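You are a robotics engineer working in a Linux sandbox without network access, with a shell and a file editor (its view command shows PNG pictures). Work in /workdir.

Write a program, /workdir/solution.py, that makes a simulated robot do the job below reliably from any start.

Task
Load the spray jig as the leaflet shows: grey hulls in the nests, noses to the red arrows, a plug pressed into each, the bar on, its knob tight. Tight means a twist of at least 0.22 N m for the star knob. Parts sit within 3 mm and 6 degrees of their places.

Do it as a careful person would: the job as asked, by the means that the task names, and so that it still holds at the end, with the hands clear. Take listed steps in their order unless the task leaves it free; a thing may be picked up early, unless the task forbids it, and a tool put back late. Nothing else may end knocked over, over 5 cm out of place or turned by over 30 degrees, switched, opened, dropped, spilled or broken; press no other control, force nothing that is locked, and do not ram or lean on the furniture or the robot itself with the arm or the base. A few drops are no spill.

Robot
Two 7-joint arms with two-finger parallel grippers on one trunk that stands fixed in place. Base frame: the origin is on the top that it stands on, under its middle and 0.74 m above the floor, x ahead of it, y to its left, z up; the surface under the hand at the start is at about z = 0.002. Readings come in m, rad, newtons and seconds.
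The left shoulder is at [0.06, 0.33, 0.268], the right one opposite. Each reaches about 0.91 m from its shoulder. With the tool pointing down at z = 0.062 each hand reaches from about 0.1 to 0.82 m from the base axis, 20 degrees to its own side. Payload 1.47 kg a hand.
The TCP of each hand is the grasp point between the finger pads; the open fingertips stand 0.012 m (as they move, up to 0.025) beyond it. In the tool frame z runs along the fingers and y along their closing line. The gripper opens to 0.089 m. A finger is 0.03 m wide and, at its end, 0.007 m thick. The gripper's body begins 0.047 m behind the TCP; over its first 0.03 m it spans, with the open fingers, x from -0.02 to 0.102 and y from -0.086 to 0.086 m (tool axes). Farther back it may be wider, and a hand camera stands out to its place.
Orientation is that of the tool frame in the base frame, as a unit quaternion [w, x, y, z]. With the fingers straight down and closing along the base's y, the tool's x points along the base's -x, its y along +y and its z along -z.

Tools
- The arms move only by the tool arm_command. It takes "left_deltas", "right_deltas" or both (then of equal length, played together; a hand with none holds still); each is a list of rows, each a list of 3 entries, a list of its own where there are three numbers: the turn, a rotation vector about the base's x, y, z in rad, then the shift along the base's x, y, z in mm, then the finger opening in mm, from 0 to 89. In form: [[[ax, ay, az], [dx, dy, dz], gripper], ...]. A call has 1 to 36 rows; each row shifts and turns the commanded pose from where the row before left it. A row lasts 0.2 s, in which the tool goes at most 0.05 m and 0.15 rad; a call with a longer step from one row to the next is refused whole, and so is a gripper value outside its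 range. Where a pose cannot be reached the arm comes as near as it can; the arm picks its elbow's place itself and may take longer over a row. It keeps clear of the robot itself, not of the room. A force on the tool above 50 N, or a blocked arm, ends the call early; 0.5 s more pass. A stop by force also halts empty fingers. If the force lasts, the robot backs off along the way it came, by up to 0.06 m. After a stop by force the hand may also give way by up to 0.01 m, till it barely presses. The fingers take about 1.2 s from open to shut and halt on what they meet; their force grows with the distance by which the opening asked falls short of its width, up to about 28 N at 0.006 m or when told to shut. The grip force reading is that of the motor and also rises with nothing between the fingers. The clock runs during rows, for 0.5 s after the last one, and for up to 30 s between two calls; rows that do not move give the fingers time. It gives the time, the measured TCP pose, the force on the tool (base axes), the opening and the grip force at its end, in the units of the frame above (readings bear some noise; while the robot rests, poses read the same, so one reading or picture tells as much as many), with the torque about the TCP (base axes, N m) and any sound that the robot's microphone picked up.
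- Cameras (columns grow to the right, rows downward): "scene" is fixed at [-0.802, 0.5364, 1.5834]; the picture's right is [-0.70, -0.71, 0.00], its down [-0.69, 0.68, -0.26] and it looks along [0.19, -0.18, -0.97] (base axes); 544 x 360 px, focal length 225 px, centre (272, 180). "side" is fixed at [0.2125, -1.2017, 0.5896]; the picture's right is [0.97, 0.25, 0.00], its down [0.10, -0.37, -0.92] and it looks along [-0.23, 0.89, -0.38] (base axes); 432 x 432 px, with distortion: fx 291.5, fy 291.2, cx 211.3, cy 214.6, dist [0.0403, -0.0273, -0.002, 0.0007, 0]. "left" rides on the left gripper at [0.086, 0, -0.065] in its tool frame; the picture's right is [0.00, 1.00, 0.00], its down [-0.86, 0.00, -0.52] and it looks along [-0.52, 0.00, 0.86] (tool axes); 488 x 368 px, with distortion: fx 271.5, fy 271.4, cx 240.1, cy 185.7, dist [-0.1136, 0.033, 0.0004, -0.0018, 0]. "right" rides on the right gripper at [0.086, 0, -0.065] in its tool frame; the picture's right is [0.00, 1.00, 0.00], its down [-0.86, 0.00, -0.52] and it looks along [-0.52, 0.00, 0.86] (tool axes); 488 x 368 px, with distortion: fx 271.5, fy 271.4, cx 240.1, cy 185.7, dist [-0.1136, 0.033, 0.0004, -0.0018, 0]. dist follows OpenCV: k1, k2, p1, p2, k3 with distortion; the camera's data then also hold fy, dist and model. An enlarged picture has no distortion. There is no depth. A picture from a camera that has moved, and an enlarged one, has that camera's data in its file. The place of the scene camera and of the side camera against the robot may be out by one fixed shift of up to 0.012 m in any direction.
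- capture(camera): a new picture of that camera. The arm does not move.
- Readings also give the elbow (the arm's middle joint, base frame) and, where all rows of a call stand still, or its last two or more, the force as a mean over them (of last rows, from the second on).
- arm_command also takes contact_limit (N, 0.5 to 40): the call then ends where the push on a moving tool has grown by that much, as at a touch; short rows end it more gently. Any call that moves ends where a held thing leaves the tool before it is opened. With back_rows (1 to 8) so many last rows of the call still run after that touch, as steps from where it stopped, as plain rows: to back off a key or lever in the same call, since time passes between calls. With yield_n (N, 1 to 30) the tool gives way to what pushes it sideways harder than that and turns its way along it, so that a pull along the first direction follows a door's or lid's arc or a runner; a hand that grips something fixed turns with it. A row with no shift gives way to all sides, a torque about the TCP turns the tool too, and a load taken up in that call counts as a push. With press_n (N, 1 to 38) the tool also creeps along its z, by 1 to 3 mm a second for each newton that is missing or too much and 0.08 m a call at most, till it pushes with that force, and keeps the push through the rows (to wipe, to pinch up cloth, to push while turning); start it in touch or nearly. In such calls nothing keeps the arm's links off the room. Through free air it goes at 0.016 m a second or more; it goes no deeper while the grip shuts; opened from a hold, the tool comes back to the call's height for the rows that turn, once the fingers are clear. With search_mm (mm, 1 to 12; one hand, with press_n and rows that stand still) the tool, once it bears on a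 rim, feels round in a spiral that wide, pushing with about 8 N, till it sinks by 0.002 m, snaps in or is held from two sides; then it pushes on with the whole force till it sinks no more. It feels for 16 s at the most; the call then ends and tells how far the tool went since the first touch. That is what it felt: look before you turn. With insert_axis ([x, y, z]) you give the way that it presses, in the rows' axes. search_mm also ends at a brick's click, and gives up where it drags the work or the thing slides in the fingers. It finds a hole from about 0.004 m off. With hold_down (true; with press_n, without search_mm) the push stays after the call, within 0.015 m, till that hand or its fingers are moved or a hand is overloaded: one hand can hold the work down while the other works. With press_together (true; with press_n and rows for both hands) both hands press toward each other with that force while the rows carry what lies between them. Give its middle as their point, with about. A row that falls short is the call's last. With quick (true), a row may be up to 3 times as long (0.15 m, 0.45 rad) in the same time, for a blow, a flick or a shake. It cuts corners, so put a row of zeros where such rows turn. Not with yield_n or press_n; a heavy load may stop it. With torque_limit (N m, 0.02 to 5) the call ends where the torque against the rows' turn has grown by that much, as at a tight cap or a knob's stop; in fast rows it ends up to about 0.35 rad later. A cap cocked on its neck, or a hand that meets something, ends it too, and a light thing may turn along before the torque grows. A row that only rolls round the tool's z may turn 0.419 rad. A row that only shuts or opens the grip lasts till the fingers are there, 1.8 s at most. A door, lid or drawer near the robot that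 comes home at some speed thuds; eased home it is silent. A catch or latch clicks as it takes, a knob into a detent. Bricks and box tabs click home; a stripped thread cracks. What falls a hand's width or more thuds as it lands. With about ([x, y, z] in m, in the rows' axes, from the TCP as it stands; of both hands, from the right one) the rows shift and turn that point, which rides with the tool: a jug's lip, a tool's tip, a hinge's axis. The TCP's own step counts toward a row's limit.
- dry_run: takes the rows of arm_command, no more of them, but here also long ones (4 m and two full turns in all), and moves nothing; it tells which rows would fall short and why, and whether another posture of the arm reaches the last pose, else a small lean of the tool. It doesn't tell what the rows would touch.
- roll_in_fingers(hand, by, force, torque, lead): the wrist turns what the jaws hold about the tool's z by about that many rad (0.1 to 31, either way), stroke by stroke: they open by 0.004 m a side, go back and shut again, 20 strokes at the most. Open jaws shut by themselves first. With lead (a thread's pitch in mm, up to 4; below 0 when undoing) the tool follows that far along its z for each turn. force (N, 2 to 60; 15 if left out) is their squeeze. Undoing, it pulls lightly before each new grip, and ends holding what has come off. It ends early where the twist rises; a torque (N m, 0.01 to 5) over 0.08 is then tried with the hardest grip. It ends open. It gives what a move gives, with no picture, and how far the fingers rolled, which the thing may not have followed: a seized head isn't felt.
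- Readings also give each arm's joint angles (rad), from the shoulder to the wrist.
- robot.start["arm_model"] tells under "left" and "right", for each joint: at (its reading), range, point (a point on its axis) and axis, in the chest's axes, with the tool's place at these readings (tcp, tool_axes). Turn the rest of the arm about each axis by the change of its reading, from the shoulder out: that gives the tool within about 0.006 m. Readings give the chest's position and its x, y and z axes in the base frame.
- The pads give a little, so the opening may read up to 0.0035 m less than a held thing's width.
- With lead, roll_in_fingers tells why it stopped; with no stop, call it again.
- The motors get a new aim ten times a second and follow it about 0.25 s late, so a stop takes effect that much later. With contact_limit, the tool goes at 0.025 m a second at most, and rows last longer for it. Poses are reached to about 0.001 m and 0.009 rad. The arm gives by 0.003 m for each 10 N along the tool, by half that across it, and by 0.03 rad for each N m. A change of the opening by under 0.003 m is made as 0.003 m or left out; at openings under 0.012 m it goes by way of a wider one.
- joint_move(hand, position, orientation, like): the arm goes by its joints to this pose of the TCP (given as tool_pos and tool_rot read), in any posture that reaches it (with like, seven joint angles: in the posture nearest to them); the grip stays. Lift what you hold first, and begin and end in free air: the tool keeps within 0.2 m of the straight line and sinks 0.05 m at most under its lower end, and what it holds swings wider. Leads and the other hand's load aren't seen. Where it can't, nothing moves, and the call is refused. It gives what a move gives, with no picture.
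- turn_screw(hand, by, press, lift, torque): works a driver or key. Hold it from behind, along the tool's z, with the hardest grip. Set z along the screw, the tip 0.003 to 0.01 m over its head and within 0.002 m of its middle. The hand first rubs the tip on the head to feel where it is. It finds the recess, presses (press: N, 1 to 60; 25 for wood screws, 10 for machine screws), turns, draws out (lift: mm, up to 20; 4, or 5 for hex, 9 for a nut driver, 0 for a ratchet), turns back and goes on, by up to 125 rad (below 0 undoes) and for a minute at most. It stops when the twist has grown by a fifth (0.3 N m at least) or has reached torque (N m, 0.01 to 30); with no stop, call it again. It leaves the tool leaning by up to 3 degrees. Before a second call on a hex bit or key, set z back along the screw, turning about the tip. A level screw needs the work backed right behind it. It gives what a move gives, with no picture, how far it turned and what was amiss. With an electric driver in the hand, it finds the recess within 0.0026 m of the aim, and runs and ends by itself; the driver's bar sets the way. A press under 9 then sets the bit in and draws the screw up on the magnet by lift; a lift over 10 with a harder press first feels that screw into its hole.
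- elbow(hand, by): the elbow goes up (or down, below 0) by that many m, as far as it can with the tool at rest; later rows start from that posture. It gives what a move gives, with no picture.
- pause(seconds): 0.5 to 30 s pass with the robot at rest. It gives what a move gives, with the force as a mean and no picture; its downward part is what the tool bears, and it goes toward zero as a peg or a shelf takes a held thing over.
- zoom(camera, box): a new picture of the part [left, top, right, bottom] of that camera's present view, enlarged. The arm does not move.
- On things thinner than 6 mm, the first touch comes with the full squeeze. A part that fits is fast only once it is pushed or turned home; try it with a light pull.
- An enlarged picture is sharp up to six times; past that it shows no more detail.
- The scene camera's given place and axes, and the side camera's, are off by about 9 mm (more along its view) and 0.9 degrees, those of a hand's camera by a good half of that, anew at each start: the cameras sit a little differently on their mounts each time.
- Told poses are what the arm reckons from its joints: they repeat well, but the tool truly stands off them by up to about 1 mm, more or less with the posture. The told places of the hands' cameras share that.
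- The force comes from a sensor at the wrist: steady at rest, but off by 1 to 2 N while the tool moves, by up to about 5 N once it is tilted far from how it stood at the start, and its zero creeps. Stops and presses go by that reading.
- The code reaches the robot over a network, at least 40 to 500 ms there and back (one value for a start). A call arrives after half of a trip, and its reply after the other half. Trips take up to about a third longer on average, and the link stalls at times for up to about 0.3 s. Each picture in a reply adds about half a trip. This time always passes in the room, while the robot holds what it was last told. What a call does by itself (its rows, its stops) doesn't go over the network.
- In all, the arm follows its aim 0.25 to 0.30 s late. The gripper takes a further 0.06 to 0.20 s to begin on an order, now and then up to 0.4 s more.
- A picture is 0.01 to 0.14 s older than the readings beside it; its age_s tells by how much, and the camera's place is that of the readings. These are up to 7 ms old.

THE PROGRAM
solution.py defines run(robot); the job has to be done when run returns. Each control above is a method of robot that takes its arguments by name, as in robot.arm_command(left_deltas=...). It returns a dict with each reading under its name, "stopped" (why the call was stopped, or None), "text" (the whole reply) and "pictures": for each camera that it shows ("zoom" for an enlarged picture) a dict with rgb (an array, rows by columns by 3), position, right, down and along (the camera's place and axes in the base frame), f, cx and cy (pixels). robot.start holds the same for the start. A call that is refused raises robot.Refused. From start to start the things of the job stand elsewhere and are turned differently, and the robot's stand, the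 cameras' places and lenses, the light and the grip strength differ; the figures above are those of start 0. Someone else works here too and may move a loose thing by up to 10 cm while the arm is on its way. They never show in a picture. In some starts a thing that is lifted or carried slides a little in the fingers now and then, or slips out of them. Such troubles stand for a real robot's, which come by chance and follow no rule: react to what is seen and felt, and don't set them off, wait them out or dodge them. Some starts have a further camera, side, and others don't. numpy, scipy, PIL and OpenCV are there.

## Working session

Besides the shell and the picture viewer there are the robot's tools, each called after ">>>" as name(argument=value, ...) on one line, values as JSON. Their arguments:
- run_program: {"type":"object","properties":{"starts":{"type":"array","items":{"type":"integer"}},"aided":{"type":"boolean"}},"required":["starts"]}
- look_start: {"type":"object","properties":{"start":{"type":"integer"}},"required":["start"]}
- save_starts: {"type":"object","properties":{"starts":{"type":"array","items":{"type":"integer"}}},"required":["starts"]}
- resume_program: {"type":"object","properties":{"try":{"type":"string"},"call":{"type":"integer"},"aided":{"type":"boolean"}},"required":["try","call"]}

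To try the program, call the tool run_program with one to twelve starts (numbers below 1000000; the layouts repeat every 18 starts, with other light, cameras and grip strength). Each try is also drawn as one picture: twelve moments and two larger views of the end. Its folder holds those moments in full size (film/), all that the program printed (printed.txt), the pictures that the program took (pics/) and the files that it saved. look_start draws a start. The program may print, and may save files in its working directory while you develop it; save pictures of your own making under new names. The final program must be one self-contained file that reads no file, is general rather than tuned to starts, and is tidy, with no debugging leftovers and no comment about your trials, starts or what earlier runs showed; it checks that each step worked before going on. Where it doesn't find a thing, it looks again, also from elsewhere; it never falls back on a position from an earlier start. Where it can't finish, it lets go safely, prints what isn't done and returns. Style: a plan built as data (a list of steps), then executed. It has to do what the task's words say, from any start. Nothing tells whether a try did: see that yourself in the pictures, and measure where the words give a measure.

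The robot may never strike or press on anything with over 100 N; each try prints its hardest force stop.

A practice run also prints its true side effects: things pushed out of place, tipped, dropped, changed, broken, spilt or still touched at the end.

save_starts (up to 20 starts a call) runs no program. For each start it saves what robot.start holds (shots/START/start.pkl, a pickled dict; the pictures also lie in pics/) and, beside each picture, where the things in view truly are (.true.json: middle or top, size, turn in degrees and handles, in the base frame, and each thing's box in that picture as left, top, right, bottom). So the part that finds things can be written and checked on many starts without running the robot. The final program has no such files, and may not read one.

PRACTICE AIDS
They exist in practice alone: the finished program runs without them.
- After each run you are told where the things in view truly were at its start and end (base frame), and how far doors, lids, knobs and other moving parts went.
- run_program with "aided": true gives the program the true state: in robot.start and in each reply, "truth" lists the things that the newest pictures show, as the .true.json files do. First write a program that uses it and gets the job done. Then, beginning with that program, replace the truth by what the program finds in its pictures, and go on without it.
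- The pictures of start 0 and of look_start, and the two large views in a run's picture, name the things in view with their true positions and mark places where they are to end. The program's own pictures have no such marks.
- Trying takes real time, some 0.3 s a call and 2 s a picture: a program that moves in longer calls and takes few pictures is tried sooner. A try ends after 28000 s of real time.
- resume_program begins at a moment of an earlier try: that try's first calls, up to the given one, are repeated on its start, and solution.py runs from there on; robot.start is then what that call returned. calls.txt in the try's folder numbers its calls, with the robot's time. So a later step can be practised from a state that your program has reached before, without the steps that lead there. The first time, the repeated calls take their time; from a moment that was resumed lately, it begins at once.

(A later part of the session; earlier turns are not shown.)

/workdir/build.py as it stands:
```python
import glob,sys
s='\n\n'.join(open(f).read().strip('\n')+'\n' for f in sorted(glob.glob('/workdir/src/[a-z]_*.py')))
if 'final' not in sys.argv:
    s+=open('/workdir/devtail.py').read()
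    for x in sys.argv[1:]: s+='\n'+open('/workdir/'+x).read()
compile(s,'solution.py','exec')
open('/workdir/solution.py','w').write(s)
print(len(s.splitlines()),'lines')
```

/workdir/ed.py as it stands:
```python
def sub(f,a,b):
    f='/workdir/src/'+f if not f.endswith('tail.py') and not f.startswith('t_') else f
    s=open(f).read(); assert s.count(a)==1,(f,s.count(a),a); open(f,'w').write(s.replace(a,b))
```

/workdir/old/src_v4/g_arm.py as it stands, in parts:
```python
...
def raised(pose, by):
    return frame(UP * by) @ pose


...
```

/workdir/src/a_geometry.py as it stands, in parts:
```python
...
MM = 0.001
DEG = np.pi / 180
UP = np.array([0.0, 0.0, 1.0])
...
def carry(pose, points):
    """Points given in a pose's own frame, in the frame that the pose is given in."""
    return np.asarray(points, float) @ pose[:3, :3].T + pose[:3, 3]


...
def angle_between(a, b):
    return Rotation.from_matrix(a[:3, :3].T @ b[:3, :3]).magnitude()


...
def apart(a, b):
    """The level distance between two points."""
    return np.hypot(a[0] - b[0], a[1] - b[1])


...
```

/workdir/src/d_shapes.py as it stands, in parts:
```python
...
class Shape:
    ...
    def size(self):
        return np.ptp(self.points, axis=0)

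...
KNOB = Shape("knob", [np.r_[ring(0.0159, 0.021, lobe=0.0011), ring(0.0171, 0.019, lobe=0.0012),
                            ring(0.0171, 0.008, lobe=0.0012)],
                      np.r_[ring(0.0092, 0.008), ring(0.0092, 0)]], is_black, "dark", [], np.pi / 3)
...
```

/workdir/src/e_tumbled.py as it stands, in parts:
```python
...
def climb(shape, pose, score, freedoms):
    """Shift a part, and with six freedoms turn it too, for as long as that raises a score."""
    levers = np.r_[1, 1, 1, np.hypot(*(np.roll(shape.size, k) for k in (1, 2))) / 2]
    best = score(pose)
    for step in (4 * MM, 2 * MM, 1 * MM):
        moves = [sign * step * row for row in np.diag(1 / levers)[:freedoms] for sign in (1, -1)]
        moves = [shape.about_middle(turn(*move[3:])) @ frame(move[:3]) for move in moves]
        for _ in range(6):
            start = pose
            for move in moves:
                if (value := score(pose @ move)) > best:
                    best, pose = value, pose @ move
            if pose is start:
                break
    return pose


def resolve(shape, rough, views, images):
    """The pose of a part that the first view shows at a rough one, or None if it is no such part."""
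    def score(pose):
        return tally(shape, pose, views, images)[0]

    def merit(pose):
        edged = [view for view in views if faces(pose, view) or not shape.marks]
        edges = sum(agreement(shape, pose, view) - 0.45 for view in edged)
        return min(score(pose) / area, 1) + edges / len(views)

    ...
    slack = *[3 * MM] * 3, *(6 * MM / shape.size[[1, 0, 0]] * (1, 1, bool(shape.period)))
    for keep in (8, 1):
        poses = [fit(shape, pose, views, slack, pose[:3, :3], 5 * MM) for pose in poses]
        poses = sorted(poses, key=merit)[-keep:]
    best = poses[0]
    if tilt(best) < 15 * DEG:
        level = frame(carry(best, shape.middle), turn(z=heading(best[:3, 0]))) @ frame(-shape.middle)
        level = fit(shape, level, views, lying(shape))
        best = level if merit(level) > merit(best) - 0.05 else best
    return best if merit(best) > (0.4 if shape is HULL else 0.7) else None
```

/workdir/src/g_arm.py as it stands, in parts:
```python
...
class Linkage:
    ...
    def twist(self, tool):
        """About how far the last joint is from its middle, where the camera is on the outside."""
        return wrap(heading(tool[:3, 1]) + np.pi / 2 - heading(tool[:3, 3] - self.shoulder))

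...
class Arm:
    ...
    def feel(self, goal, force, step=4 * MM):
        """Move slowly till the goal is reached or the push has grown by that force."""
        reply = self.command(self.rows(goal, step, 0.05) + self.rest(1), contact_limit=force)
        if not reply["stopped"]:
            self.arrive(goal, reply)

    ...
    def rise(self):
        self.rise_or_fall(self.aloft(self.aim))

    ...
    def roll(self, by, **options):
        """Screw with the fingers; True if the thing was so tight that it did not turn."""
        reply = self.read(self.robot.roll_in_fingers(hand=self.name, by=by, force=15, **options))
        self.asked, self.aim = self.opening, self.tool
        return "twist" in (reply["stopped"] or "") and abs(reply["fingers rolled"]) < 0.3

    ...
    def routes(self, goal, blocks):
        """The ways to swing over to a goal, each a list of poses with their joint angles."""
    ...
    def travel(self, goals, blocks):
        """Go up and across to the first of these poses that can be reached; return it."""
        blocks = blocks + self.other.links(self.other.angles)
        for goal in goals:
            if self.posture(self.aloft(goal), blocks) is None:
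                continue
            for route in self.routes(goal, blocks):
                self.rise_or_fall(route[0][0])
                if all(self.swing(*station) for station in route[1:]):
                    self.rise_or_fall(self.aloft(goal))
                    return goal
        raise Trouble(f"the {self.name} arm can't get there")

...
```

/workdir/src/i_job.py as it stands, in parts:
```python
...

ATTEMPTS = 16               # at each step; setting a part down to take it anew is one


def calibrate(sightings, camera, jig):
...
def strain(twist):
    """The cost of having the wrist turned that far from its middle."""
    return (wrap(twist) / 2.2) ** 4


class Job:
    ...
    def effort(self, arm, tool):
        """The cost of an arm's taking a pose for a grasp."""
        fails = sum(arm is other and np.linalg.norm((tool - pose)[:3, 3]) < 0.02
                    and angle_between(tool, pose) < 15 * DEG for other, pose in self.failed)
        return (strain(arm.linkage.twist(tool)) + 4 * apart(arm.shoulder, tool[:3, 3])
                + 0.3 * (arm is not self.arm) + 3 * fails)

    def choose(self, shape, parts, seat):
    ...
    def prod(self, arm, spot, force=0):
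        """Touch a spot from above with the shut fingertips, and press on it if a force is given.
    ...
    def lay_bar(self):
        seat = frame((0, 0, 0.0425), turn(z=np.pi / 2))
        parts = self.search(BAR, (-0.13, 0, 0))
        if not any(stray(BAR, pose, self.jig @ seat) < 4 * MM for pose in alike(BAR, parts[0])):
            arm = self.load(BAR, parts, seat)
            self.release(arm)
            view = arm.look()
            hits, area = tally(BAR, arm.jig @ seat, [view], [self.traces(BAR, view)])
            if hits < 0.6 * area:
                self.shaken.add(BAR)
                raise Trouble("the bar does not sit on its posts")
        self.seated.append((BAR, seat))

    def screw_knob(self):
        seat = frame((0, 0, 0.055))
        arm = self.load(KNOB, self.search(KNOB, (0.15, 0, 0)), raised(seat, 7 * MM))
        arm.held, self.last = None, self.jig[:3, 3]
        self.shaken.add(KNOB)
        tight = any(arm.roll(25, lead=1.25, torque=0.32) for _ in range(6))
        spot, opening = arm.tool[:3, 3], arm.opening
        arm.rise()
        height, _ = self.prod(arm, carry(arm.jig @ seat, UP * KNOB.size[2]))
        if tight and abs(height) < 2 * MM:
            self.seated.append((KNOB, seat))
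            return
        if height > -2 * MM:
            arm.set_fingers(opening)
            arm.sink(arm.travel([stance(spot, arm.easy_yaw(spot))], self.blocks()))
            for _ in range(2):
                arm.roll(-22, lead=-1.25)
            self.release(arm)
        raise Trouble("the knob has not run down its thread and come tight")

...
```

```bash
cd /workdir && cp -r src old/src_v5 && python3 - <<'EOF'
from ed import sub
sub('i_job.py', '''        tight = any(arm.roll(25, lead=1.25, torque=0.32) for _ in range(6))
        spot, opening = arm.tool[:3, 3], arm.opening
        arm.rise()
        height, _ = self.prod(arm, carry(arm.jig @ seat, UP * KNOB.size[2]))
        if tight and abs(height) < 2 * MM:
            self.seated.append((KNOB, seat))
            return
        if height > -2 * MM:
''', '''        for _ in range(6):
            if tight := arm.roll(25, lead=PITCH, torque=0.32):
                break
            shallow = (arm.tool - arm.jig @ seat)[2, 3] - 0.036     # as when it has slid in the fingers
            if shallow > 3 * MM:
                arm.feel(raised(arm.aim, -shallow), 4)
        spot, opening = arm.tool[:3, 3], arm.opening
        arm.rise()
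        height, _ = self.prod(arm, carry(arm.jig @ seat, UP * KNOB.size[2]))
        there = height > -4 * MM
        if there and tight and height < 2.2 * MM:
            self.seated.append((KNOB, seat))
            return
        if there:
''')
sub('i_job.py', "arm.roll(-22, lead=-1.25)", "arm.roll(-22, lead=-PITCH)")
sub('i_job.py', '''ATTEMPTS = 16               # at each step; setting a part down to take it anew is one
''', '''ATTEMPTS = 16               # at each step; setting a part down to take it anew is one
PITCH = 1.25                # of the stud's thread, in mm
''')
sub('g_arm.py', "for route in self.routes(goal, blocks):\n                self.rise_or_fall", "for route in islice(self.routes(goal, blocks), 3):\n                self.rise_or_fall")
sub('i_job.py', '''        fails = sum(arm is other and np.linalg.norm((tool - pose)[:3, 3]) < 0.02
                    and angle_between(tool, pose) < 15 * DEG for other, pose in self.failed)
        return (strain(arm.linkage.twist(tool)) + 4 * apart(arm.shoulder, tool[:3, 3])
                + 0.3 * (arm is not self.arm) + 3 * fails)
''', '''        fails = sum(3 if angle_between(tool, pose) < 15 * DEG else 0.7 for other, pose in self.failed
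                    if arm is other and np.linalg.norm((tool - pose)[:3, 3]) < 0.02)
        return (strain(arm.linkage.twist(tool)) + 4 * apart(arm.shoulder, tool[:3, 3])
                + 0.3 * (arm is not self.arm) + fails)
''')
sub('e_tumbled.py', "merit(level) > merit(best) - 0.05 else", "merit(level) > merit(best) - (0.05 if shape.marks else 0.12) else")
sub('i_job.py', "if hits < 0.6 * area:", "if hits < 0.65 * area:")
EOF
python3 build.py; grep -n "KNOB\|knob" runs/030_start30*/dev.txt | head -20 | cut -c1-220
```

```text
1740 lines
104:      sight knob [210.9 -91.0 2.4] yaw 19.3 up(0.0,0.0,1.00) agree 0.90 | true [0.21, -0.09, 0.011] yaw -47.0 tilt 5 err [ 0.9 -1.   1.9]
142:      sight knob [211.1 -92.6 3.1] yaw 8.0 up(0.0,0.0,1.00) agree 0.90 | true [0.21, -0.09, 0.011] yaw -47.0 tilt 5 err [ 1.1 -2.6  2.6]
180:      sight knob [210.5 -91.9 3.0] yaw 15.7 up(0.0,0.0,1.00) agree 0.97 | true [0.21, -0.09, 0.011] yaw -47.0 tilt 5 err [ 0.5 -1.9  2.5]
223:      sight knob [210.5 -92.6 3.1] yaw 7.3 up(0.0,0.0,1.00) agree 0.86 | true [0.21, -0.09, 0.011] yaw -47.0 tilt 5 err [ 0.5 -2.6  2.6]
351:      sight knob [212.4 -91.5 3.0] yaw 14.8 up(0.0,0.0,1.00) agree 0.77 | true [0.21, -0.09, 0.011] yaw -47.0 tilt 5 err [ 2.4 -1.5  2.5]
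385:      sight knob [212.3 -90.5 3.0] yaw 14.1 up(0.0,0.0,1.00) agree 0.98 | true [0.21, -0.09, 0.011] yaw -47.0 tilt 5 err [ 2.3 -0.5  2.5]
562:      sight knob [57.4 7.4 3.0] yaw 0.4 up(0.0,0.0,1.00) agree 0.51 | true [0.21, -0.09, 0.011] yaw -47.0 tilt 5 err [-152.6   97.4    2.5]
1242:      sight knob [212.7 -91.3 3.1] yaw 15.1 up(0.0,0.0,1.00) agree 0.81 | true [0.21, -0.09, 0.011] yaw -47.0 tilt 5 err [ 2.7 -1.3  2.6]
1257:      sight knob [211.7 -90.0 3.0] yaw 13.6 up(0.0,0.0,1.00) agree 1.00 | true [0.21, -0.09, 0.011] yaw -47.0 tilt 5 err [1.7 0.  2.5]
1264:      sight knob [209.8 -89.9 3.1] yaw 10.4 up(0.0,0.0,1.00) agree 0.93 | true [0.21, -0.09, 0.011] yaw -47.0 tilt 5 err [-0.2  0.1  2.6]
1270:      sight knob [210.7 -91.4 3.1] yaw 10.7 up(0.0,0.0,1.00) agree 0.95 | true [0.21, -0.09, 0.011] yaw -47.0 tilt 5 err [ 0.7 -1.4  2.6]
1353:      sight knob [210.2 -92.4 3.1] yaw 10.9 up(0.0,0.0,1.00) agree 0.95 | true [0.21, -0.09, 0.011] yaw -47.0 tilt 5 err [ 0.2 -2.4  2.6]
1362:      sight knob [213.1 -90.4 3.0] yaw 18.4 up(0.0,0.0,1.00) agree 0.57 | true [0.21, -0.09, 0.011] yaw -47.0 tilt 5 err [ 3.1 -0.4  2.5]
1368:      sight knob [210.1 -90.1 3.1] yaw 8.9 up(0.0,0.0,1.00) agree 0.97 | true [0.21, -0.09, 0.011] yaw -47.0 tilt 5 err [ 0.1 -0.1  2.6]
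1597:Not done: bar on its posts; knob tight; hands clear
```

>>> run_program(starts=[30,38,39,40,41,42,43,44], aided=true)

```text
start 30: the program ran to its end; ended at 548 s after 254 calls; force stops 0; side effects: none; picture: runs/032_start30/film.png
truly, at the start (base frame, m): primed hull middle [0.353, 0.381, 0.017], turned -68.0 degrees; primed hull middle [0.382, 0.304, 0.017], turned -73.0 degrees; primed hull middle [0.334, -0.384, 0.017], turned 69.0 degrees; primed hull middle [0.303, -0.46, 0.017], turned -115.0 degrees; clamp bar middle [0.468, -0.057, 0.008], turned -90.0 degrees; masking plug middle [0.224, -0.338, 0.015], turned -113.0 degrees; masking plug middle [0.192, -0.413, 0.015], turned -113.0 degrees; star knob middle [0.21, -0.09, 0.011], turned -47.0 degrees; leaflet middle [0.637, -0.057, 0.133], turned -89.0 degrees; blue kitting tray middle [0.325, 0.327, 0.007], turned -70.0 degrees; blue kitting tray middle [0.277, -0.404, 0.007], turned -113.0 degrees
truly, at the end (base frame, m): primed hull middle [0.369, 0.007, 0.021], turned -90.0 degrees; primed hull middle [0.369, 0.08, 0.021], turned -90.0 degrees; primed hull middle [0.368, -0.086, 0.021], turned -90.0 degrees; primed hull middle [0.368, -0.161, 0.021], turned -90.0 degrees; clamp bar middle [0.365, -0.041, 0.048], turned -90.0 degrees; masking plug middle [0.365, 0.08, 0.033], turned -108.0 degrees; masking plug middle [0.365, 0.007, 0.033], turned -100.0 degrees; masking plug middle [0.364, -0.161, 0.033], turned -83.0 degrees; masking plug middle [0.364, -0.086, 0.033], turned -50.0 degrees; star knob middle [0.365, -0.04, 0.065], turned -88.0 degrees; blue kitting tray middle [0.325, 0.327, 0.007], turned -70.0 degrees; blue kitting tray middle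 [0.277, -0.404, 0.007], turned -113.0 degrees; shipping label middle [0.259, -0.76, 0.075], turned -90.0 degrees; label feeder middle [0.285, -0.76, 0.038], turned -90.0 degrees; green model box middle [0.074, -0.72, 0.021], turned -2.0 degrees
 END real 496s cpu 13s robot 548s calls 254 pics 84

start 38: the program ran to its end; ended at 594 s after 279 calls; force stops 0; side effects: none; picture: runs/032_start38/film.png
truly, at the start (base frame, m): primed hull middle [0.367, 0.358, 0.017], turned -63.0 degrees; primed hull middle [0.402, 0.283, 0.017], turned -68.0 degrees; primed hull middle [0.344, -0.356, 0.017], turned 97.0 degrees; primed hull middle [0.351, -0.438, 0.017], turned -87.0 degrees; clamp bar middle [0.485, -0.109, 0.008], turned -89.0 degrees; masking plug middle [0.259, 0.307, 0.015], turned -65.0 degrees; masking plug middle [0.293, 0.233, 0.015], turned -65.0 degrees; masking plug middle [0.224, -0.366, 0.015], turned -85.0 degrees; masking plug middle [0.231, -0.448, 0.015], turned -85.0 degrees; star knob middle [0.224, 0.022, 0.012], turned -175.0 degrees; leaflet middle [0.647, 0.0, 0.133], turned -89.0 degrees; blue kitting tray middle [0.303, -0.401, 0.007], turned -85.0 degrees; blue kitting tray middle [0.344, 0.302, 0.007], turned -65.0 degrees
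truly, at the end (base frame, m): primed hull middle [0.369, 0.007, 0.021], turned -90.0 degrees; primed hull middle [0.369, 0.079, 0.021], turned -90.0 degrees; primed hull middle [0.368, -0.086, 0.021], turned -90.0 degrees; primed hull middle [0.367, -0.159, 0.021], turned -90.0 degrees; clamp bar middle [0.365, -0.04, 0.048], turned -90.0 degrees; masking plug middle [0.363, -0.159, 0.033], turned -95.0 degrees; masking plug middle [0.364, -0.086, 0.033], turned -25.0 degrees; star knob middle [0.365, -0.04, 0.065], turned 152.0 degrees; blue kitting tray middle [0.303, -0.4, 0.007], turned -85.0 degrees; blue kitting tray middle [0.344, 0.301, 0.007], turned -65.0 degrees; shipping label middle [0.259, -0.76, 0.075], turned -90.0 degrees; label feeder middle [0.285, -0.76, 0.038], turned -90.0 degrees; green model box middle [0.074, -0.72, 0.021], turned -2.0 degrees
 END real 581s cpu 19s robot 594s calls 279 pics 93

start 39: the program ran to its end; ended at 582 s after 252 calls; force stops 0; side effects: none; picture: runs/032_start39/film.png
truly, at the start (base frame, m): primed hull middle [0.348, 0.384, 0.017], turned -97.0 degrees; primed hull middle [0.335, 0.304, 0.017], turned -102.0 degrees; primed hull middle [0.355, -0.275, 0.017], turned 102.0 degrees; primed hull middle [0.369, -0.356, 0.017], turned -82.0 degrees; clamp bar middle [0.51, 0.041, 0.008], turned -91.0 degrees; masking plug middle [0.23, 0.404, 0.015], turned -99.0 degrees; masking plug middle [0.217, 0.323, 0.015], turned -99.0 degrees; star knob middle [0.178, 0.058, 0.011], turned 75.0 degrees; blue kitting tray middle [0.318, -0.323, 0.007], turned -80.0 degrees; leaflet middle [0.643, -0.027, 0.133], turned -88.0 degrees; blue kitting tray middle [0.297, 0.351, 0.007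], turned -99.0 degrees
truly, at the end (base frame, m): primed hull middle [0.369, 0.131, 0.021], turned -90.0 degrees; primed hull middle [0.369, 0.057, 0.021], turned -90.0 degrees; primed hull middle [0.368, -0.037, 0.021], turned -90.0 degrees; primed hull middle [0.368, -0.11, 0.021], turned -90.0 degrees; clamp bar middle [0.365, 0.009, 0.048], turned -90.0 degrees; masking plug middle [0.364, -0.037, 0.033], turned -50.0 degrees; masking plug middle [0.364, -0.11, 0.033], turned -50.0 degrees; star knob middle [0.365, 0.01, 0.065], turned 31.0 degrees; blue kitting tray middle [0.318, -0.323, 0.007], turned -80.0 degrees; blue kitting tray middle [0.297, 0.351, 0.007], turned -99.0 degrees; shipping label middle [0.259, -0.71, 0.075], turned -90.0 degrees; label feeder middle [0.285, -0.71, 0.038], turned -90.0 degrees; green model box middle [0.074, -0.67, 0.021], turned -2.0 degrees
 END real 522s cpu 13s robot 582s calls 252 pics 83

start 40: the program ran to its end; ended at 591 s after 275 calls; force stops 0; side effects: none; picture: runs/032_start40/film.png
truly, at the start (base frame, m): primed hull middle [0.348, 0.402, 0.017], turned -95.0 degrees; primed hull middle [0.338, 0.321, 0.017], turned -100.0 degrees; primed hull middle [0.37, -0.316, 0.017], turned 83.0 degrees; primed hull middle [0.357, -0.397, 0.017], turned -101.0 degrees; clamp bar middle [0.453, -0.014, 0.008], turned -84.0 degrees; star knob middle [0.192, -0.136, 0.012], turned -145.0 degrees; leaflet middle [0.601, -0.035, 0.133], turned -90.0 degrees; blue kitting tray middle [0.319, -0.35, 0.007], turned -99.0 degrees; blue kitting tray middle [0.299, 0.367, 0.007], turned -97.0 degrees
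truly, at the end (base frame, m): primed hull middle [0.319, 0.131, 0.021], turned -90.0 degrees; primed hull middle [0.319, 0.057, 0.021], turned -90.0 degrees; primed hull middle [0.319, -0.037, 0.021], turned -90.0 degrees; primed hull middle [0.319, -0.111, 0.021], turned -90.0 degrees; clamp bar middle [0.315, 0.009, 0.048], turned -90.0 degrees; masking plug middle [0.315, 0.131, 0.033], turned -157.0 degrees; masking plug middle [0.315, -0.111, 0.033], turned -70.0 degrees; masking plug middle [0.315, -0.037, 0.033], turned -20.0 degrees; star knob middle [0.315, 0.01, 0.065], turned -148.0 degrees; blue kitting tray middle [0.319, -0.35, 0.007], turned -99.0 degrees; blue kitting tray middle [0.299, 0.367, 0.007], turned -97.0 degrees; shipping label middle [0.209, -0.71, 0.075], turned -90.0 degrees; label feeder middle [0.235, -0.71, 0.038], turned -90.0 degrees
 END real 578s cpu 13s robot 591s calls 275 pics 89

start 41: the program ran to its end; ended at 568 s after 256 calls; force stops 0; side effects: none; picture: runs/032_start41/film.png
truly, at the start (base frame, m): primed hull middle [0.366, 0.371, 0.017], turned -86.0 degrees; primed hull middle [0.368, 0.289, 0.017], turned -91.0 degrees; primed hull middle [0.387, -0.374, 0.017], turned 91.0 degrees; primed hull middle [0.385, -0.456, 0.017], turned -93.0 degrees; clamp bar middle [0.503, -0.081, 0.008], turned -89.0 degrees; masking plug middle [0.246, 0.367, 0.015], turned -88.0 degrees; masking plug middle [0.248, 0.285, 0.015], turned -88.0 degrees; leaflet middle [0.641, -0.12, 0.133], turned -91.0 degrees; blue kitting tray middle [0.341, -0.414, 0.007], turned -91.0 degrees; blue kitting tray middle [0.322, 0.328, 0.007], turned -88.0 degrees
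truly, at the end (base frame, m): primed hull middle [0.367, 0.007, 0.021], turned -90.0 degrees; primed hull middle [0.369, 0.08, 0.021], turned -90.0 degrees; primed hull middle [0.368, -0.086, 0.021], turned -90.0 degrees; primed hull middle [0.368, -0.161, 0.021], turned -90.0 degrees; clamp bar middle [0.365, -0.039, 0.048], turned -90.0 degrees; masking plug middle [0.363, 0.007, 0.033], turned -149.0 degrees; masking plug middle [0.364, -0.086, 0.033], turned -72.0 degrees; masking plug middle [0.364, -0.161, 0.033], turned -31.0 degrees; star knob middle [0.365, -0.04, 0.065], turned 34.0 degrees; blue kitting tray middle [0.341, -0.414, 0.007], turned -91.0 degrees; blue kitting tray middle [0.322, 0.328, 0.007], turned -88.0 degrees; shipping label middle [0.259, -0.76, 0.075], turned -90.0 degrees; label feeder middle [0.285, -0.76, 0.038], turned -90.0 degrees; green model box middle [0.074, -0.72, 0.021], turned -2.0 degrees
 END real 539s cpu 13s robot 568s calls 256 pics 84

start 42: the program ran to its end; ended at 629 s after 268 calls; force stops 0; side effects: none; picture: runs/032_start42/film.png
truly, at the start (base frame, m): primed hull middle [0.418, 0.328, 0.017], turned -82.0 degrees; primed hull middle [0.426, 0.246, 0.017], turned -87.0 degrees; primed hull middle [0.324, -0.352, 0.017], turned 84.0 degrees; primed hull middle [0.312, -0.433, 0.017], turned -100.0 degrees; clamp bar middle [0.462, -0.058, 0.008], turned -89.0 degrees; masking plug middle [0.299, 0.316, 0.015], turned -84.0 degrees; masking plug middle [0.307, 0.234, 0.015], turned -84.0 degrees; masking plug middle [0.205, -0.334, 0.015], turned -98.0 degrees; masking plug middle [0.193, -0.415, 0.015], turned -98.0 degrees; star knob middle [0.188, -0.129, 0.011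], turned 15.0 degrees; blue kitting tray middle [0.274, -0.386, 0.007], turned -98.0 degrees; blue kitting tray middle [0.377, 0.282, 0.007], turned -84.0 degrees; leaflet middle [0.638, -0.049, 0.133], turned -89.0 degrees
truly, at the end (base frame, m): primed hull middle [0.369, 0.007, 0.021], turned -90.0 degrees; primed hull middle [0.369, 0.08, 0.021], turned -90.0 degrees; primed hull middle [0.368, -0.16, 0.021], turned -90.0 degrees; primed hull middle [0.368, -0.087, 0.021], turned -90.0 degrees; clamp bar middle [0.365, -0.041, 0.048], turned -90.0 degrees; masking plug middle [0.365, 0.08, 0.033], turned -114.0 degrees; masking plug middle [0.364, -0.16, 0.033], turned -69.0 degrees; masking plug middle [0.364, -0.087, 0.033], turned -38.0 degrees; star knob middle [0.365, -0.04, 0.065], turned -27.0 degrees; blue kitting tray middle [0.377, 0.282, 0.007], turned -84.0 degrees; blue kitting tray middle [0.274, -0.386, 0.007], turned -98.0 degrees; shipping label middle [0.259, -0.76, 0.075], turned -90.0 degrees; label feeder middle [0.285, -0.76, 0.038], turned -90.0 degrees; green model box middle [0.074, -0.72, 0.021], turned -2.0 degrees
 END real 576s cpu 15s robot 629s calls 268 pics 89

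start 43: the program ran to its end; ended at 564 s after 252 calls; force stops 0; side effects: none; picture: runs/032_start43/film.png
truly, at the start (base frame, m): primed hull middle [0.334, 0.429, 0.017], turned -63.0 degrees; primed hull middle [0.369, 0.355, 0.017], turned -68.0 degrees; primed hull middle [0.365, -0.31, 0.017], turned 79.0 degrees; primed hull middle [0.346, -0.39, 0.017], turned -105.0 degrees; clamp bar middle [0.503, 0.003, 0.008], turned -92.0 degrees; masking plug middle [0.248, -0.283, 0.015], turned -103.0 degrees; masking plug middle [0.229, -0.363, 0.015], turned -103.0 degrees; blue kitting tray middle [0.311, 0.372, 0.007], turned -65.0 degrees; leaflet middle [0.638, -0.09, 0.133], turned -89.0 degrees; blue kitting tray middle [0.312, -0.34, 0.007], turned -103.0 degrees
truly, at the end (base frame, m): primed hull middle [0.369, 0.056, 0.021], turned -90.0 degrees; primed hull middle [0.369, 0.13, 0.021], turned -90.0 degrees; primed hull middle [0.368, -0.036, 0.021], turned -90.0 degrees; primed hull middle [0.368, -0.111, 0.021], turned -90.0 degrees; clamp bar middle [0.365, 0.009, 0.048], turned -90.0 degrees; masking plug middle [0.364, -0.111, 0.033], turned -73.0 degrees; masking plug middle [0.364, -0.036, 0.033], turned -73.0 degrees; star knob middle [0.365, 0.01, 0.065], turned 153.0 degrees; blue kitting tray middle [0.311, 0.372, 0.007], turned -65.0 degrees; blue kitting tray middle [0.312, -0.34, 0.007], turned -103.0 degrees; shipping label middle [0.259, -0.71, 0.075], turned -90.0 degrees; label feeder middle [0.285, -0.71, 0.038], turned -90.0 degrees; green model box middle [0.074, -0.67, 0.021], turned -2.0 degrees
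 END real 519s cpu 13s robot 564s calls 252 pics 83

start 44: the program ran to its end; ended at 627 s after 301 calls; force stops 0; side effects: none; picture: runs/032_start44/film.png
truly, at the start (base frame, m): primed hull middle [0.473, 0.425, 0.017], turned -72.0 degrees; primed hull middle [0.497, 0.346, 0.017], turned -77.0 degrees; primed hull middle [0.432, -0.316, 0.017], turned 85.0 degrees; primed hull middle [0.421, -0.397, 0.017], turned -99.0 degrees; clamp bar middle [0.48, -0.011, 0.008], turned -94.0 degrees; masking plug middle [0.358, 0.391, 0.015], turned -74.0 degrees; masking plug middle [0.382, 0.312, 0.015], turned -74.0 degrees; masking plug middle [0.313, -0.3, 0.015], turned -97.0 degrees; masking plug middle [0.302, -0.381, 0.015], turned -97.0 degrees; star knob middle [0.159, -0.034, 0.011], turned 150.0 degrees; blue kitting tray middle [0.382, -0.35, 0.007], turned -97.0 degrees; leaflet middle [0.639, -0.009, 0.133], turned -90.0 degrees; blue kitting tray middle [0.442, 0.373, 0.007], turned -74.0 degrees
truly, at the end (base frame, m): primed hull middle [0.369, 0.057, 0.021], turned -90.0 degrees; primed hull middle [0.369, 0.13, 0.021], turned -90.0 degrees; primed hull middle [0.368, -0.036, 0.021], turned -90.0 degrees; primed hull middle [0.368, -0.111, 0.021], turned -90.0 degrees; clamp bar middle [0.365, 0.009, 0.048], turned -90.0 degrees; masking plug middle [0.364, -0.036, 0.033], turned -68.0 degrees; masking plug middle [0.364, -0.111, 0.033], turned -68.0 degrees; star knob middle [0.365, 0.01, 0.065], turned 152.0 degrees; blue kitting tray middle [0.382, -0.35, 0.007], turned -97.0 degrees; blue kitting tray middle [0.442, 0.373, 0.007], turned -74.0 degrees; shipping label middle [0.259, -0.71, 0.075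], turned -90.0 degrees; label feeder middle [0.285, -0.71, 0.038], turned -90.0 degrees; green model box middle [0.074, -0.67, 0.021], turned -2.0 degrees
 END real 607s cpu 24s robot 627s calls 301 pics 101
```

```bash
cd /workdir && ./S 032; grep -c REFUSED runs/032_*/dev.txt; for d in runs/032_*; do grep -h PROD $d/dev.txt | awk '{printf "%s(%s) ", $2, substr($0, index($0,$3), 12)}'; echo; done
```

```text
== runs/032_start30  END real 496s cpu 13s robot 548s calls 254 pics 84
   SLID 3
== runs/032_start38  END real 581s cpu 19s robot 594s calls 279 pics 93
knob tight: the knob slipped out of the fingers
   SLID 3
== runs/032_start39  END real 522s cpu 13s robot 582s calls 252 pics 83
== runs/032_start40  END real 578s cpu 13s robot 591s calls 275 pics 89
   SLID 2
== runs/032_start41  END real 539s cpu 13s robot 568s calls 256 pics 84
   SLID 2
== runs/032_start42  END real 576s cpu 15s robot 629s calls 268 pics 89
hull in nest 2: the left hand met something on its way down
hull in nest 1: the left hand met something on its way down
   SLID 2
== runs/032_start43  END real 519s cpu 13s robot 564s calls 252 pics 83
   SLID 2
== runs/032_start44  END real 607s cpu 24s robot 627s calls 301 pics 101
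hull in nest 4: the hull does not sit in its nest
hull in nest 4: the hull has to be set down and taken anew
   SLID 4
runs/032_start30/dev.txt:0
runs/032_start38/dev.txt:0
runs/032_start39/dev.txt:0
runs/032_start40/dev.txt:0
runs/032_start41/dev.txt:0
runs/032_start42/dev.txt:0
runs/032_start43/dev.txt:0
runs/032_start44/dev.txt:0
0.1(snap ) 0.2(snap ) 0.2(snap ) -0.1(snap ) -0.1(      PROD -) 
0.4(snap ) 0.3(snap ) -0.0(snap ) 0.4(snap ) -0.5(      PROD -) 
0.2(snap ) 0.4(snap ) -0.6(snap ) -0.7(snap ) -1.5(      PROD -) 
0.3(snap ) 0.3(snap ) -0.1(snap ) 0.1(snap ) -0.6(      PROD -) 
0.8(snap ) 0.9(snap ) 1.1(snap ) 0.8(snap ) 0.3(      PROD 0) 
1.0(snap ) 0.8(snap ) -0.5(snap ) -0.4(snap ) -1.0(      PROD -) 
0.8(snap ) 0.8(snap ) -0.0(snap ) -0.3(snap ) -0.8(      PROD -) 
0.1(snap ) 0.3(snap ) 0.8(snap ) 0.7(snap ) 0.1(      PROD 0) 
```

```bash
cd /workdir && cat x_drop.py; ls runs/032_start44; ls runs/032_start44/film
```

```text
def _run(robot):
    rng = np.random.default_rng(int(abs(robot.start["right_tool_pos"][0]) * 1e4 + np.asarray(robot.start["pictures"]["left"]["rgb"]).sum()) % 100000)
    job = Job(robot)
    for n in ("right", "left"): job.learn_jig(n)
    def views(arm, shape, near):
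        job.overlook(arm, near * (1, 1, 0), 0.34)
        c = [x for x in _ST["truth"] if x["name"].endswith(shape.name) and not any(apart(x["centre"], k) < 0.004 for k in known)]
        if not c: print("DROP", shape.name, "not seen"); return
        t = min(c, key=lambda x: apart(x["centre"], near))
        print("DROP", shape.name, "from", near.round(3), "to", t["centre"], "tilt", t.get("tilt"), "yaw", t["yaw"], "dist", round(apart(t["centre"], near), 3), "jig", carry(np.linalg.inv(job.jig), t["centre"]).round(3), "pic", len(_LOG))
        spot = np.array(t["centre"]); known.append(spot)
        for d, ang in ((0.2, [(0, 23), (0, 5)]), (0.2, [(50, -30), (30, -25), (60, -10)]), (0.2, [(-50, -30), (-30, -25), (-60, -10)])):
            try: job.look_at(arm, spot, d, ang)
            except Trouble as e: print("   noview", e)
        job.seated[shape, 10 + len(known)] = np.linalg.inv(job.jig) @ frame(spot - shape.middle)
    def drop(shape, seat, near, where, lean):
        try:
            arm = job.pick(shape, seat, carry(job.jig, near))
            start = arm.aim
            if where > 0:
                tool = next(job.placings(arm, shape, arm.grip, arm.jig @ seat))
                goal = frame(start[:3, 3] + where * (tool - start)[:3, 3] * (1, 1, 0), tool[:3, :3])
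                arm.travel([goal], job.blocks())
            arm.follow(arm.aloft(arm.aim @ frame(axes=turn(y=lean * DEG)), 0.07 if where else 0.05))
            at = carry(arm.tool @ arm.grip, shape.middle)
            arm.held = None; arm.set_fingers(arm.opening + 0.006)
            robot.pause(seconds=2)
            views(arm, shape, at)
        except Trouble as e:
            print("TROUBLE", e)
            try: job.recover(e)
            except Trouble: pass
        job.lost = None
    known = []
    mode = MODE
    if mode == "hull":
        for n, where in zip((1, 0, 2, 3), rng.permutation([0, 1, 0.6, 1])):
            drop(HULL, frame((0, NESTS[n], PLATE)), (-0.05, np.sign(NESTS[n]) * 0.35, 0), where, rng.uniform(-45, 45))
        drop(KNOB, frame((0, 0, 0.062)), (0.15, 0, 0), 0, rng.uniform(-15, 15))
    else:
        for n in (1, 0, 2, 3):
            for _ in range(3):
                try: job.nest_hull(NESTS[n]); break
                except Trouble as e: job.recover(e)
        for n, where in zip((2, 3, 1, 0), rng.permutation([0, 1, 0.8, 1])):
            drop(PLUG, frame((0, NESTS[n], 0.0256)), (0.05, np.sign(NESTS[n]) * 0.35, 0), where, rng.uniform(-12, 12))
        drop(KNOB, frame((0, 0, 0.062)), (0.15, 0, 0), rng.choice([0.5, 1]), rng.uniform(-12, 12))
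        drop(BAR, frame((0, 0, 0.043), turn(z=np.pi / 2)), (-0.13, 0, 0), rng.choice([0, 0.6, 1]), rng.uniform(-5, 5))
calls.txt
dev.txt
film
film.png
log.pkl
pics
printed.txt
solution.py
00_0s.png
01_26s.png
02_52s.png
03_77s.png
04_101s.png
05_131s.png
06_167s.png
07_214s.png
08_268s.png
09_334s.png
10_417s.png
11_627s.png
```

```bash
cd /workdir && grep -n "met something" runs/032_start42/dev.txt; n=$(grep -n "met something" runs/032_start42/dev.txt | head -1 | cut -d: -f1); ./L 032_start42 $((n-16)) $((n+3)); n=$(grep -n "met something" runs/032_start42/dev.txt | tail -1 | cut -d: -f1); echo ...; ./L 032_start42 $((n-12)) $((n+2))
```

```text
41:hull in nest 2: the left hand met something on its way down
98:hull in nest 1: the left hand met something on its way down
 sight hull [421.9 244.9 3.3] yaw 23.0 agree 0.63 | true [0.426, 0.246, 0.017] yaw -87.0 tilt 0 err [-7.7 -2.6 -3. ]
 sight hull [413.9 326.8 4.4] yaw -172.6 agree 0.88 | true [0.418, 0.328, 0.017] yaw -82.0 tilt 0 err [-0.1 -0.7 -1.8]
 sight plug [304.3 232.6 3.0] yaw 0.0 agree 0.91 | true [0.307, 0.234, 0.015] yaw -84.0 tilt 0 err [-2.7 -1.4 -3. ]
 sight plug [296.3 315.7 3.0] yaw 0.0 agree 0.89 | true [0.299, 0.316, 0.015] yaw -84.0 tilt 0 err [-2.7 -0.3 -3. ]
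 CHOOSE left [421.9 244.9 3.3] yaw 23.0 cost 0.0 att [-157. 0. 0.] w 50+16 cpu 0.1
 #21 44s l set_fingers<pick<load<nest_hull [357.5 313.9 247.3] [176.9 23.1 0.1] F[-0.1, -0.1, 0.0] w66.0 
 #22 46s l swing<travel<pick<load [398.4 235.4 97.4] [-157. -0. -0.4] F[-0.4, 0.1, 0.2] w66.0 
 #23 pic9 l look<pick<load<nest_hull 
 fit track hull x1 [420.6 245.1 3.4] yaw 21.6 moved [-1.3 0.2 0.1] agree [0.65] | true [0.426, 0.246, 0.017] yaw -87.0 tilt 0 err [-9.1 -2.4 -2.8]
 fit track hull x1 [420.6 245.1 3.4] yaw 21.5 moved [0. -0. -0.] agree [0.65] | true [0.426, 0.246, 0.017] yaw -87.0 tilt 0 err [-9.1 -2.4 -2.8]
 fit track hull x1 [420.6 245.1 3.4] yaw 21.5 moved [0. -0. -0.] agree [0.65] | true [0.426, 0.246, 0.017] yaw -87.0 tilt 0 err [-9.1 -2.4 -2.8]
 #24 49s l feel<sink<pick<load [397.6 236.4 58.4] [-158.5 0.1 0.1] F[0.1, 0.2, 0.0] w66.0 
 #25 pic10 l look<pick<load<nest_hull 
 fit track hull x1 [421.2 244.8 4.2] yaw 18.5 moved [0.6 -0.3 0.8] agree [0.66] | true [0.426, 0.246, 0.017] yaw -87.0 tilt 0 err [-8.6 -2.5 -2.1]
 fit track hull x2 [420.9 244.9 3.8] yaw 20.7 moved [0.3 -0.2 0.4] agree [0.6, 0.54] | true [0.426, 0.246, 0.017] yaw -87.0 tilt 0 err [-8.9 -2.5 -2.4]
 #26 52s l feel<sink<pick<load [398.1 235.9 44. ] [-159.1 0.1 0. ] F[-0.1, 0.3, 0.5] w66.0 TOUCH 
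hull in nest 2: the left hand met something on its way down
 #27 54s l follow<rise_or_fall<rise<make_ready [397.2 235.6 98.3] [-159.1 0.1 0.1] F[0.1, 0.1, 0.3] w66.0 
 #28 56s l swing<travel<look_at<overlook [361.4 258. 247.1] [166.3 22.9 -0.1] F[-0.3, -0.2, -0.3] w66.0 
 #29 pic11 l look<look_at<overlook<lookouts 
...
 CHOOSE left [422.1 244.7 3.3] yaw -60.5 cost 0.0 att [120. 0. 0.] w 50+16 cpu 0.0
 #49 89s l set_fingers<pick<load<nest_hull [358. 313.9 247.1] [176.5 23.1 0.1] F[-0.4, -0.2, -0.1] w64.7 
 #50 91s l swing<travel<pick<load [410. 266.7 97.7] [119.3 -0.1 0.1] F[0.0, -0.1, -0.4] w64.7 
 #51 pic20 l look<pick<load<nest_hull 
 fit track hull x1 [421.6 245.5 3.7] yaw -57.3 moved [-0.4 0.8 0.3] agree [0.59] | true [0.426, 0.246, 0.017] yaw -87.0 tilt 0 err [-6.5 2.9 -2.6]
 fit track hull x1 [421.6 245.4 3.9] yaw -56.8 moved [0. -0.1 0.3] agree [0.63] | true [0.426, 0.246, 0.017] yaw -87.0 tilt 0 err [-6.6 2.8 -2.3]
 fit track hull x1 [421.6 245.4 3.9] yaw -56.8 moved [0. -0.1 0.3] agree [0.63] | true [0.426, 0.246, 0.017] yaw -87.0 tilt 0 err [-6.6 2.8 -2.3]
 #52 94s l feel<sink<pick<load [407.7 266.3 58.4] [123. -0.1 0.1] F[-0.1, -0.4, -0.1] w64.7 
 #53 pic21 l look<pick<load<nest_hull 
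 fit track hull x1 [421.2 245.7 3.6] yaw -58.1 moved [-0.5 0.3 -0.3] agree [0.63] | true [0.426, 0.246, 0.017] yaw -87.0 tilt 0 err [-7. 3.1 -2.6]
 fit track hull x2 [421.5 245.3 4.2] yaw -57.4 moved [-0.1 -0.1 0.2] agree [0.62, 0.62] | true [0.426, 0.246, 0.017] yaw -87.0 tilt 0 err [-6.6 2.7 -2.1]
 #54 97s l feel<sink<pick<load [408.4 266.4 44. ] [123. 0.1 0.1] F[-0.5, -0.5, 1.1] w65.3 TOUCH 
hull in nest 1: the left hand met something on its way down
 #55 99s l follow<rise_or_fall<rise<make_ready [407.7 266.1 98.1] [123. 0. 0.] F[0.2, 0.0, 0.0] w64.7 
 #56 100s l swing<travel<look_at<overlook [363.4 262.7 246.6] [167.3 23.1 -0. ] F[0.2, 0.1, 0.1] w65.3 
```

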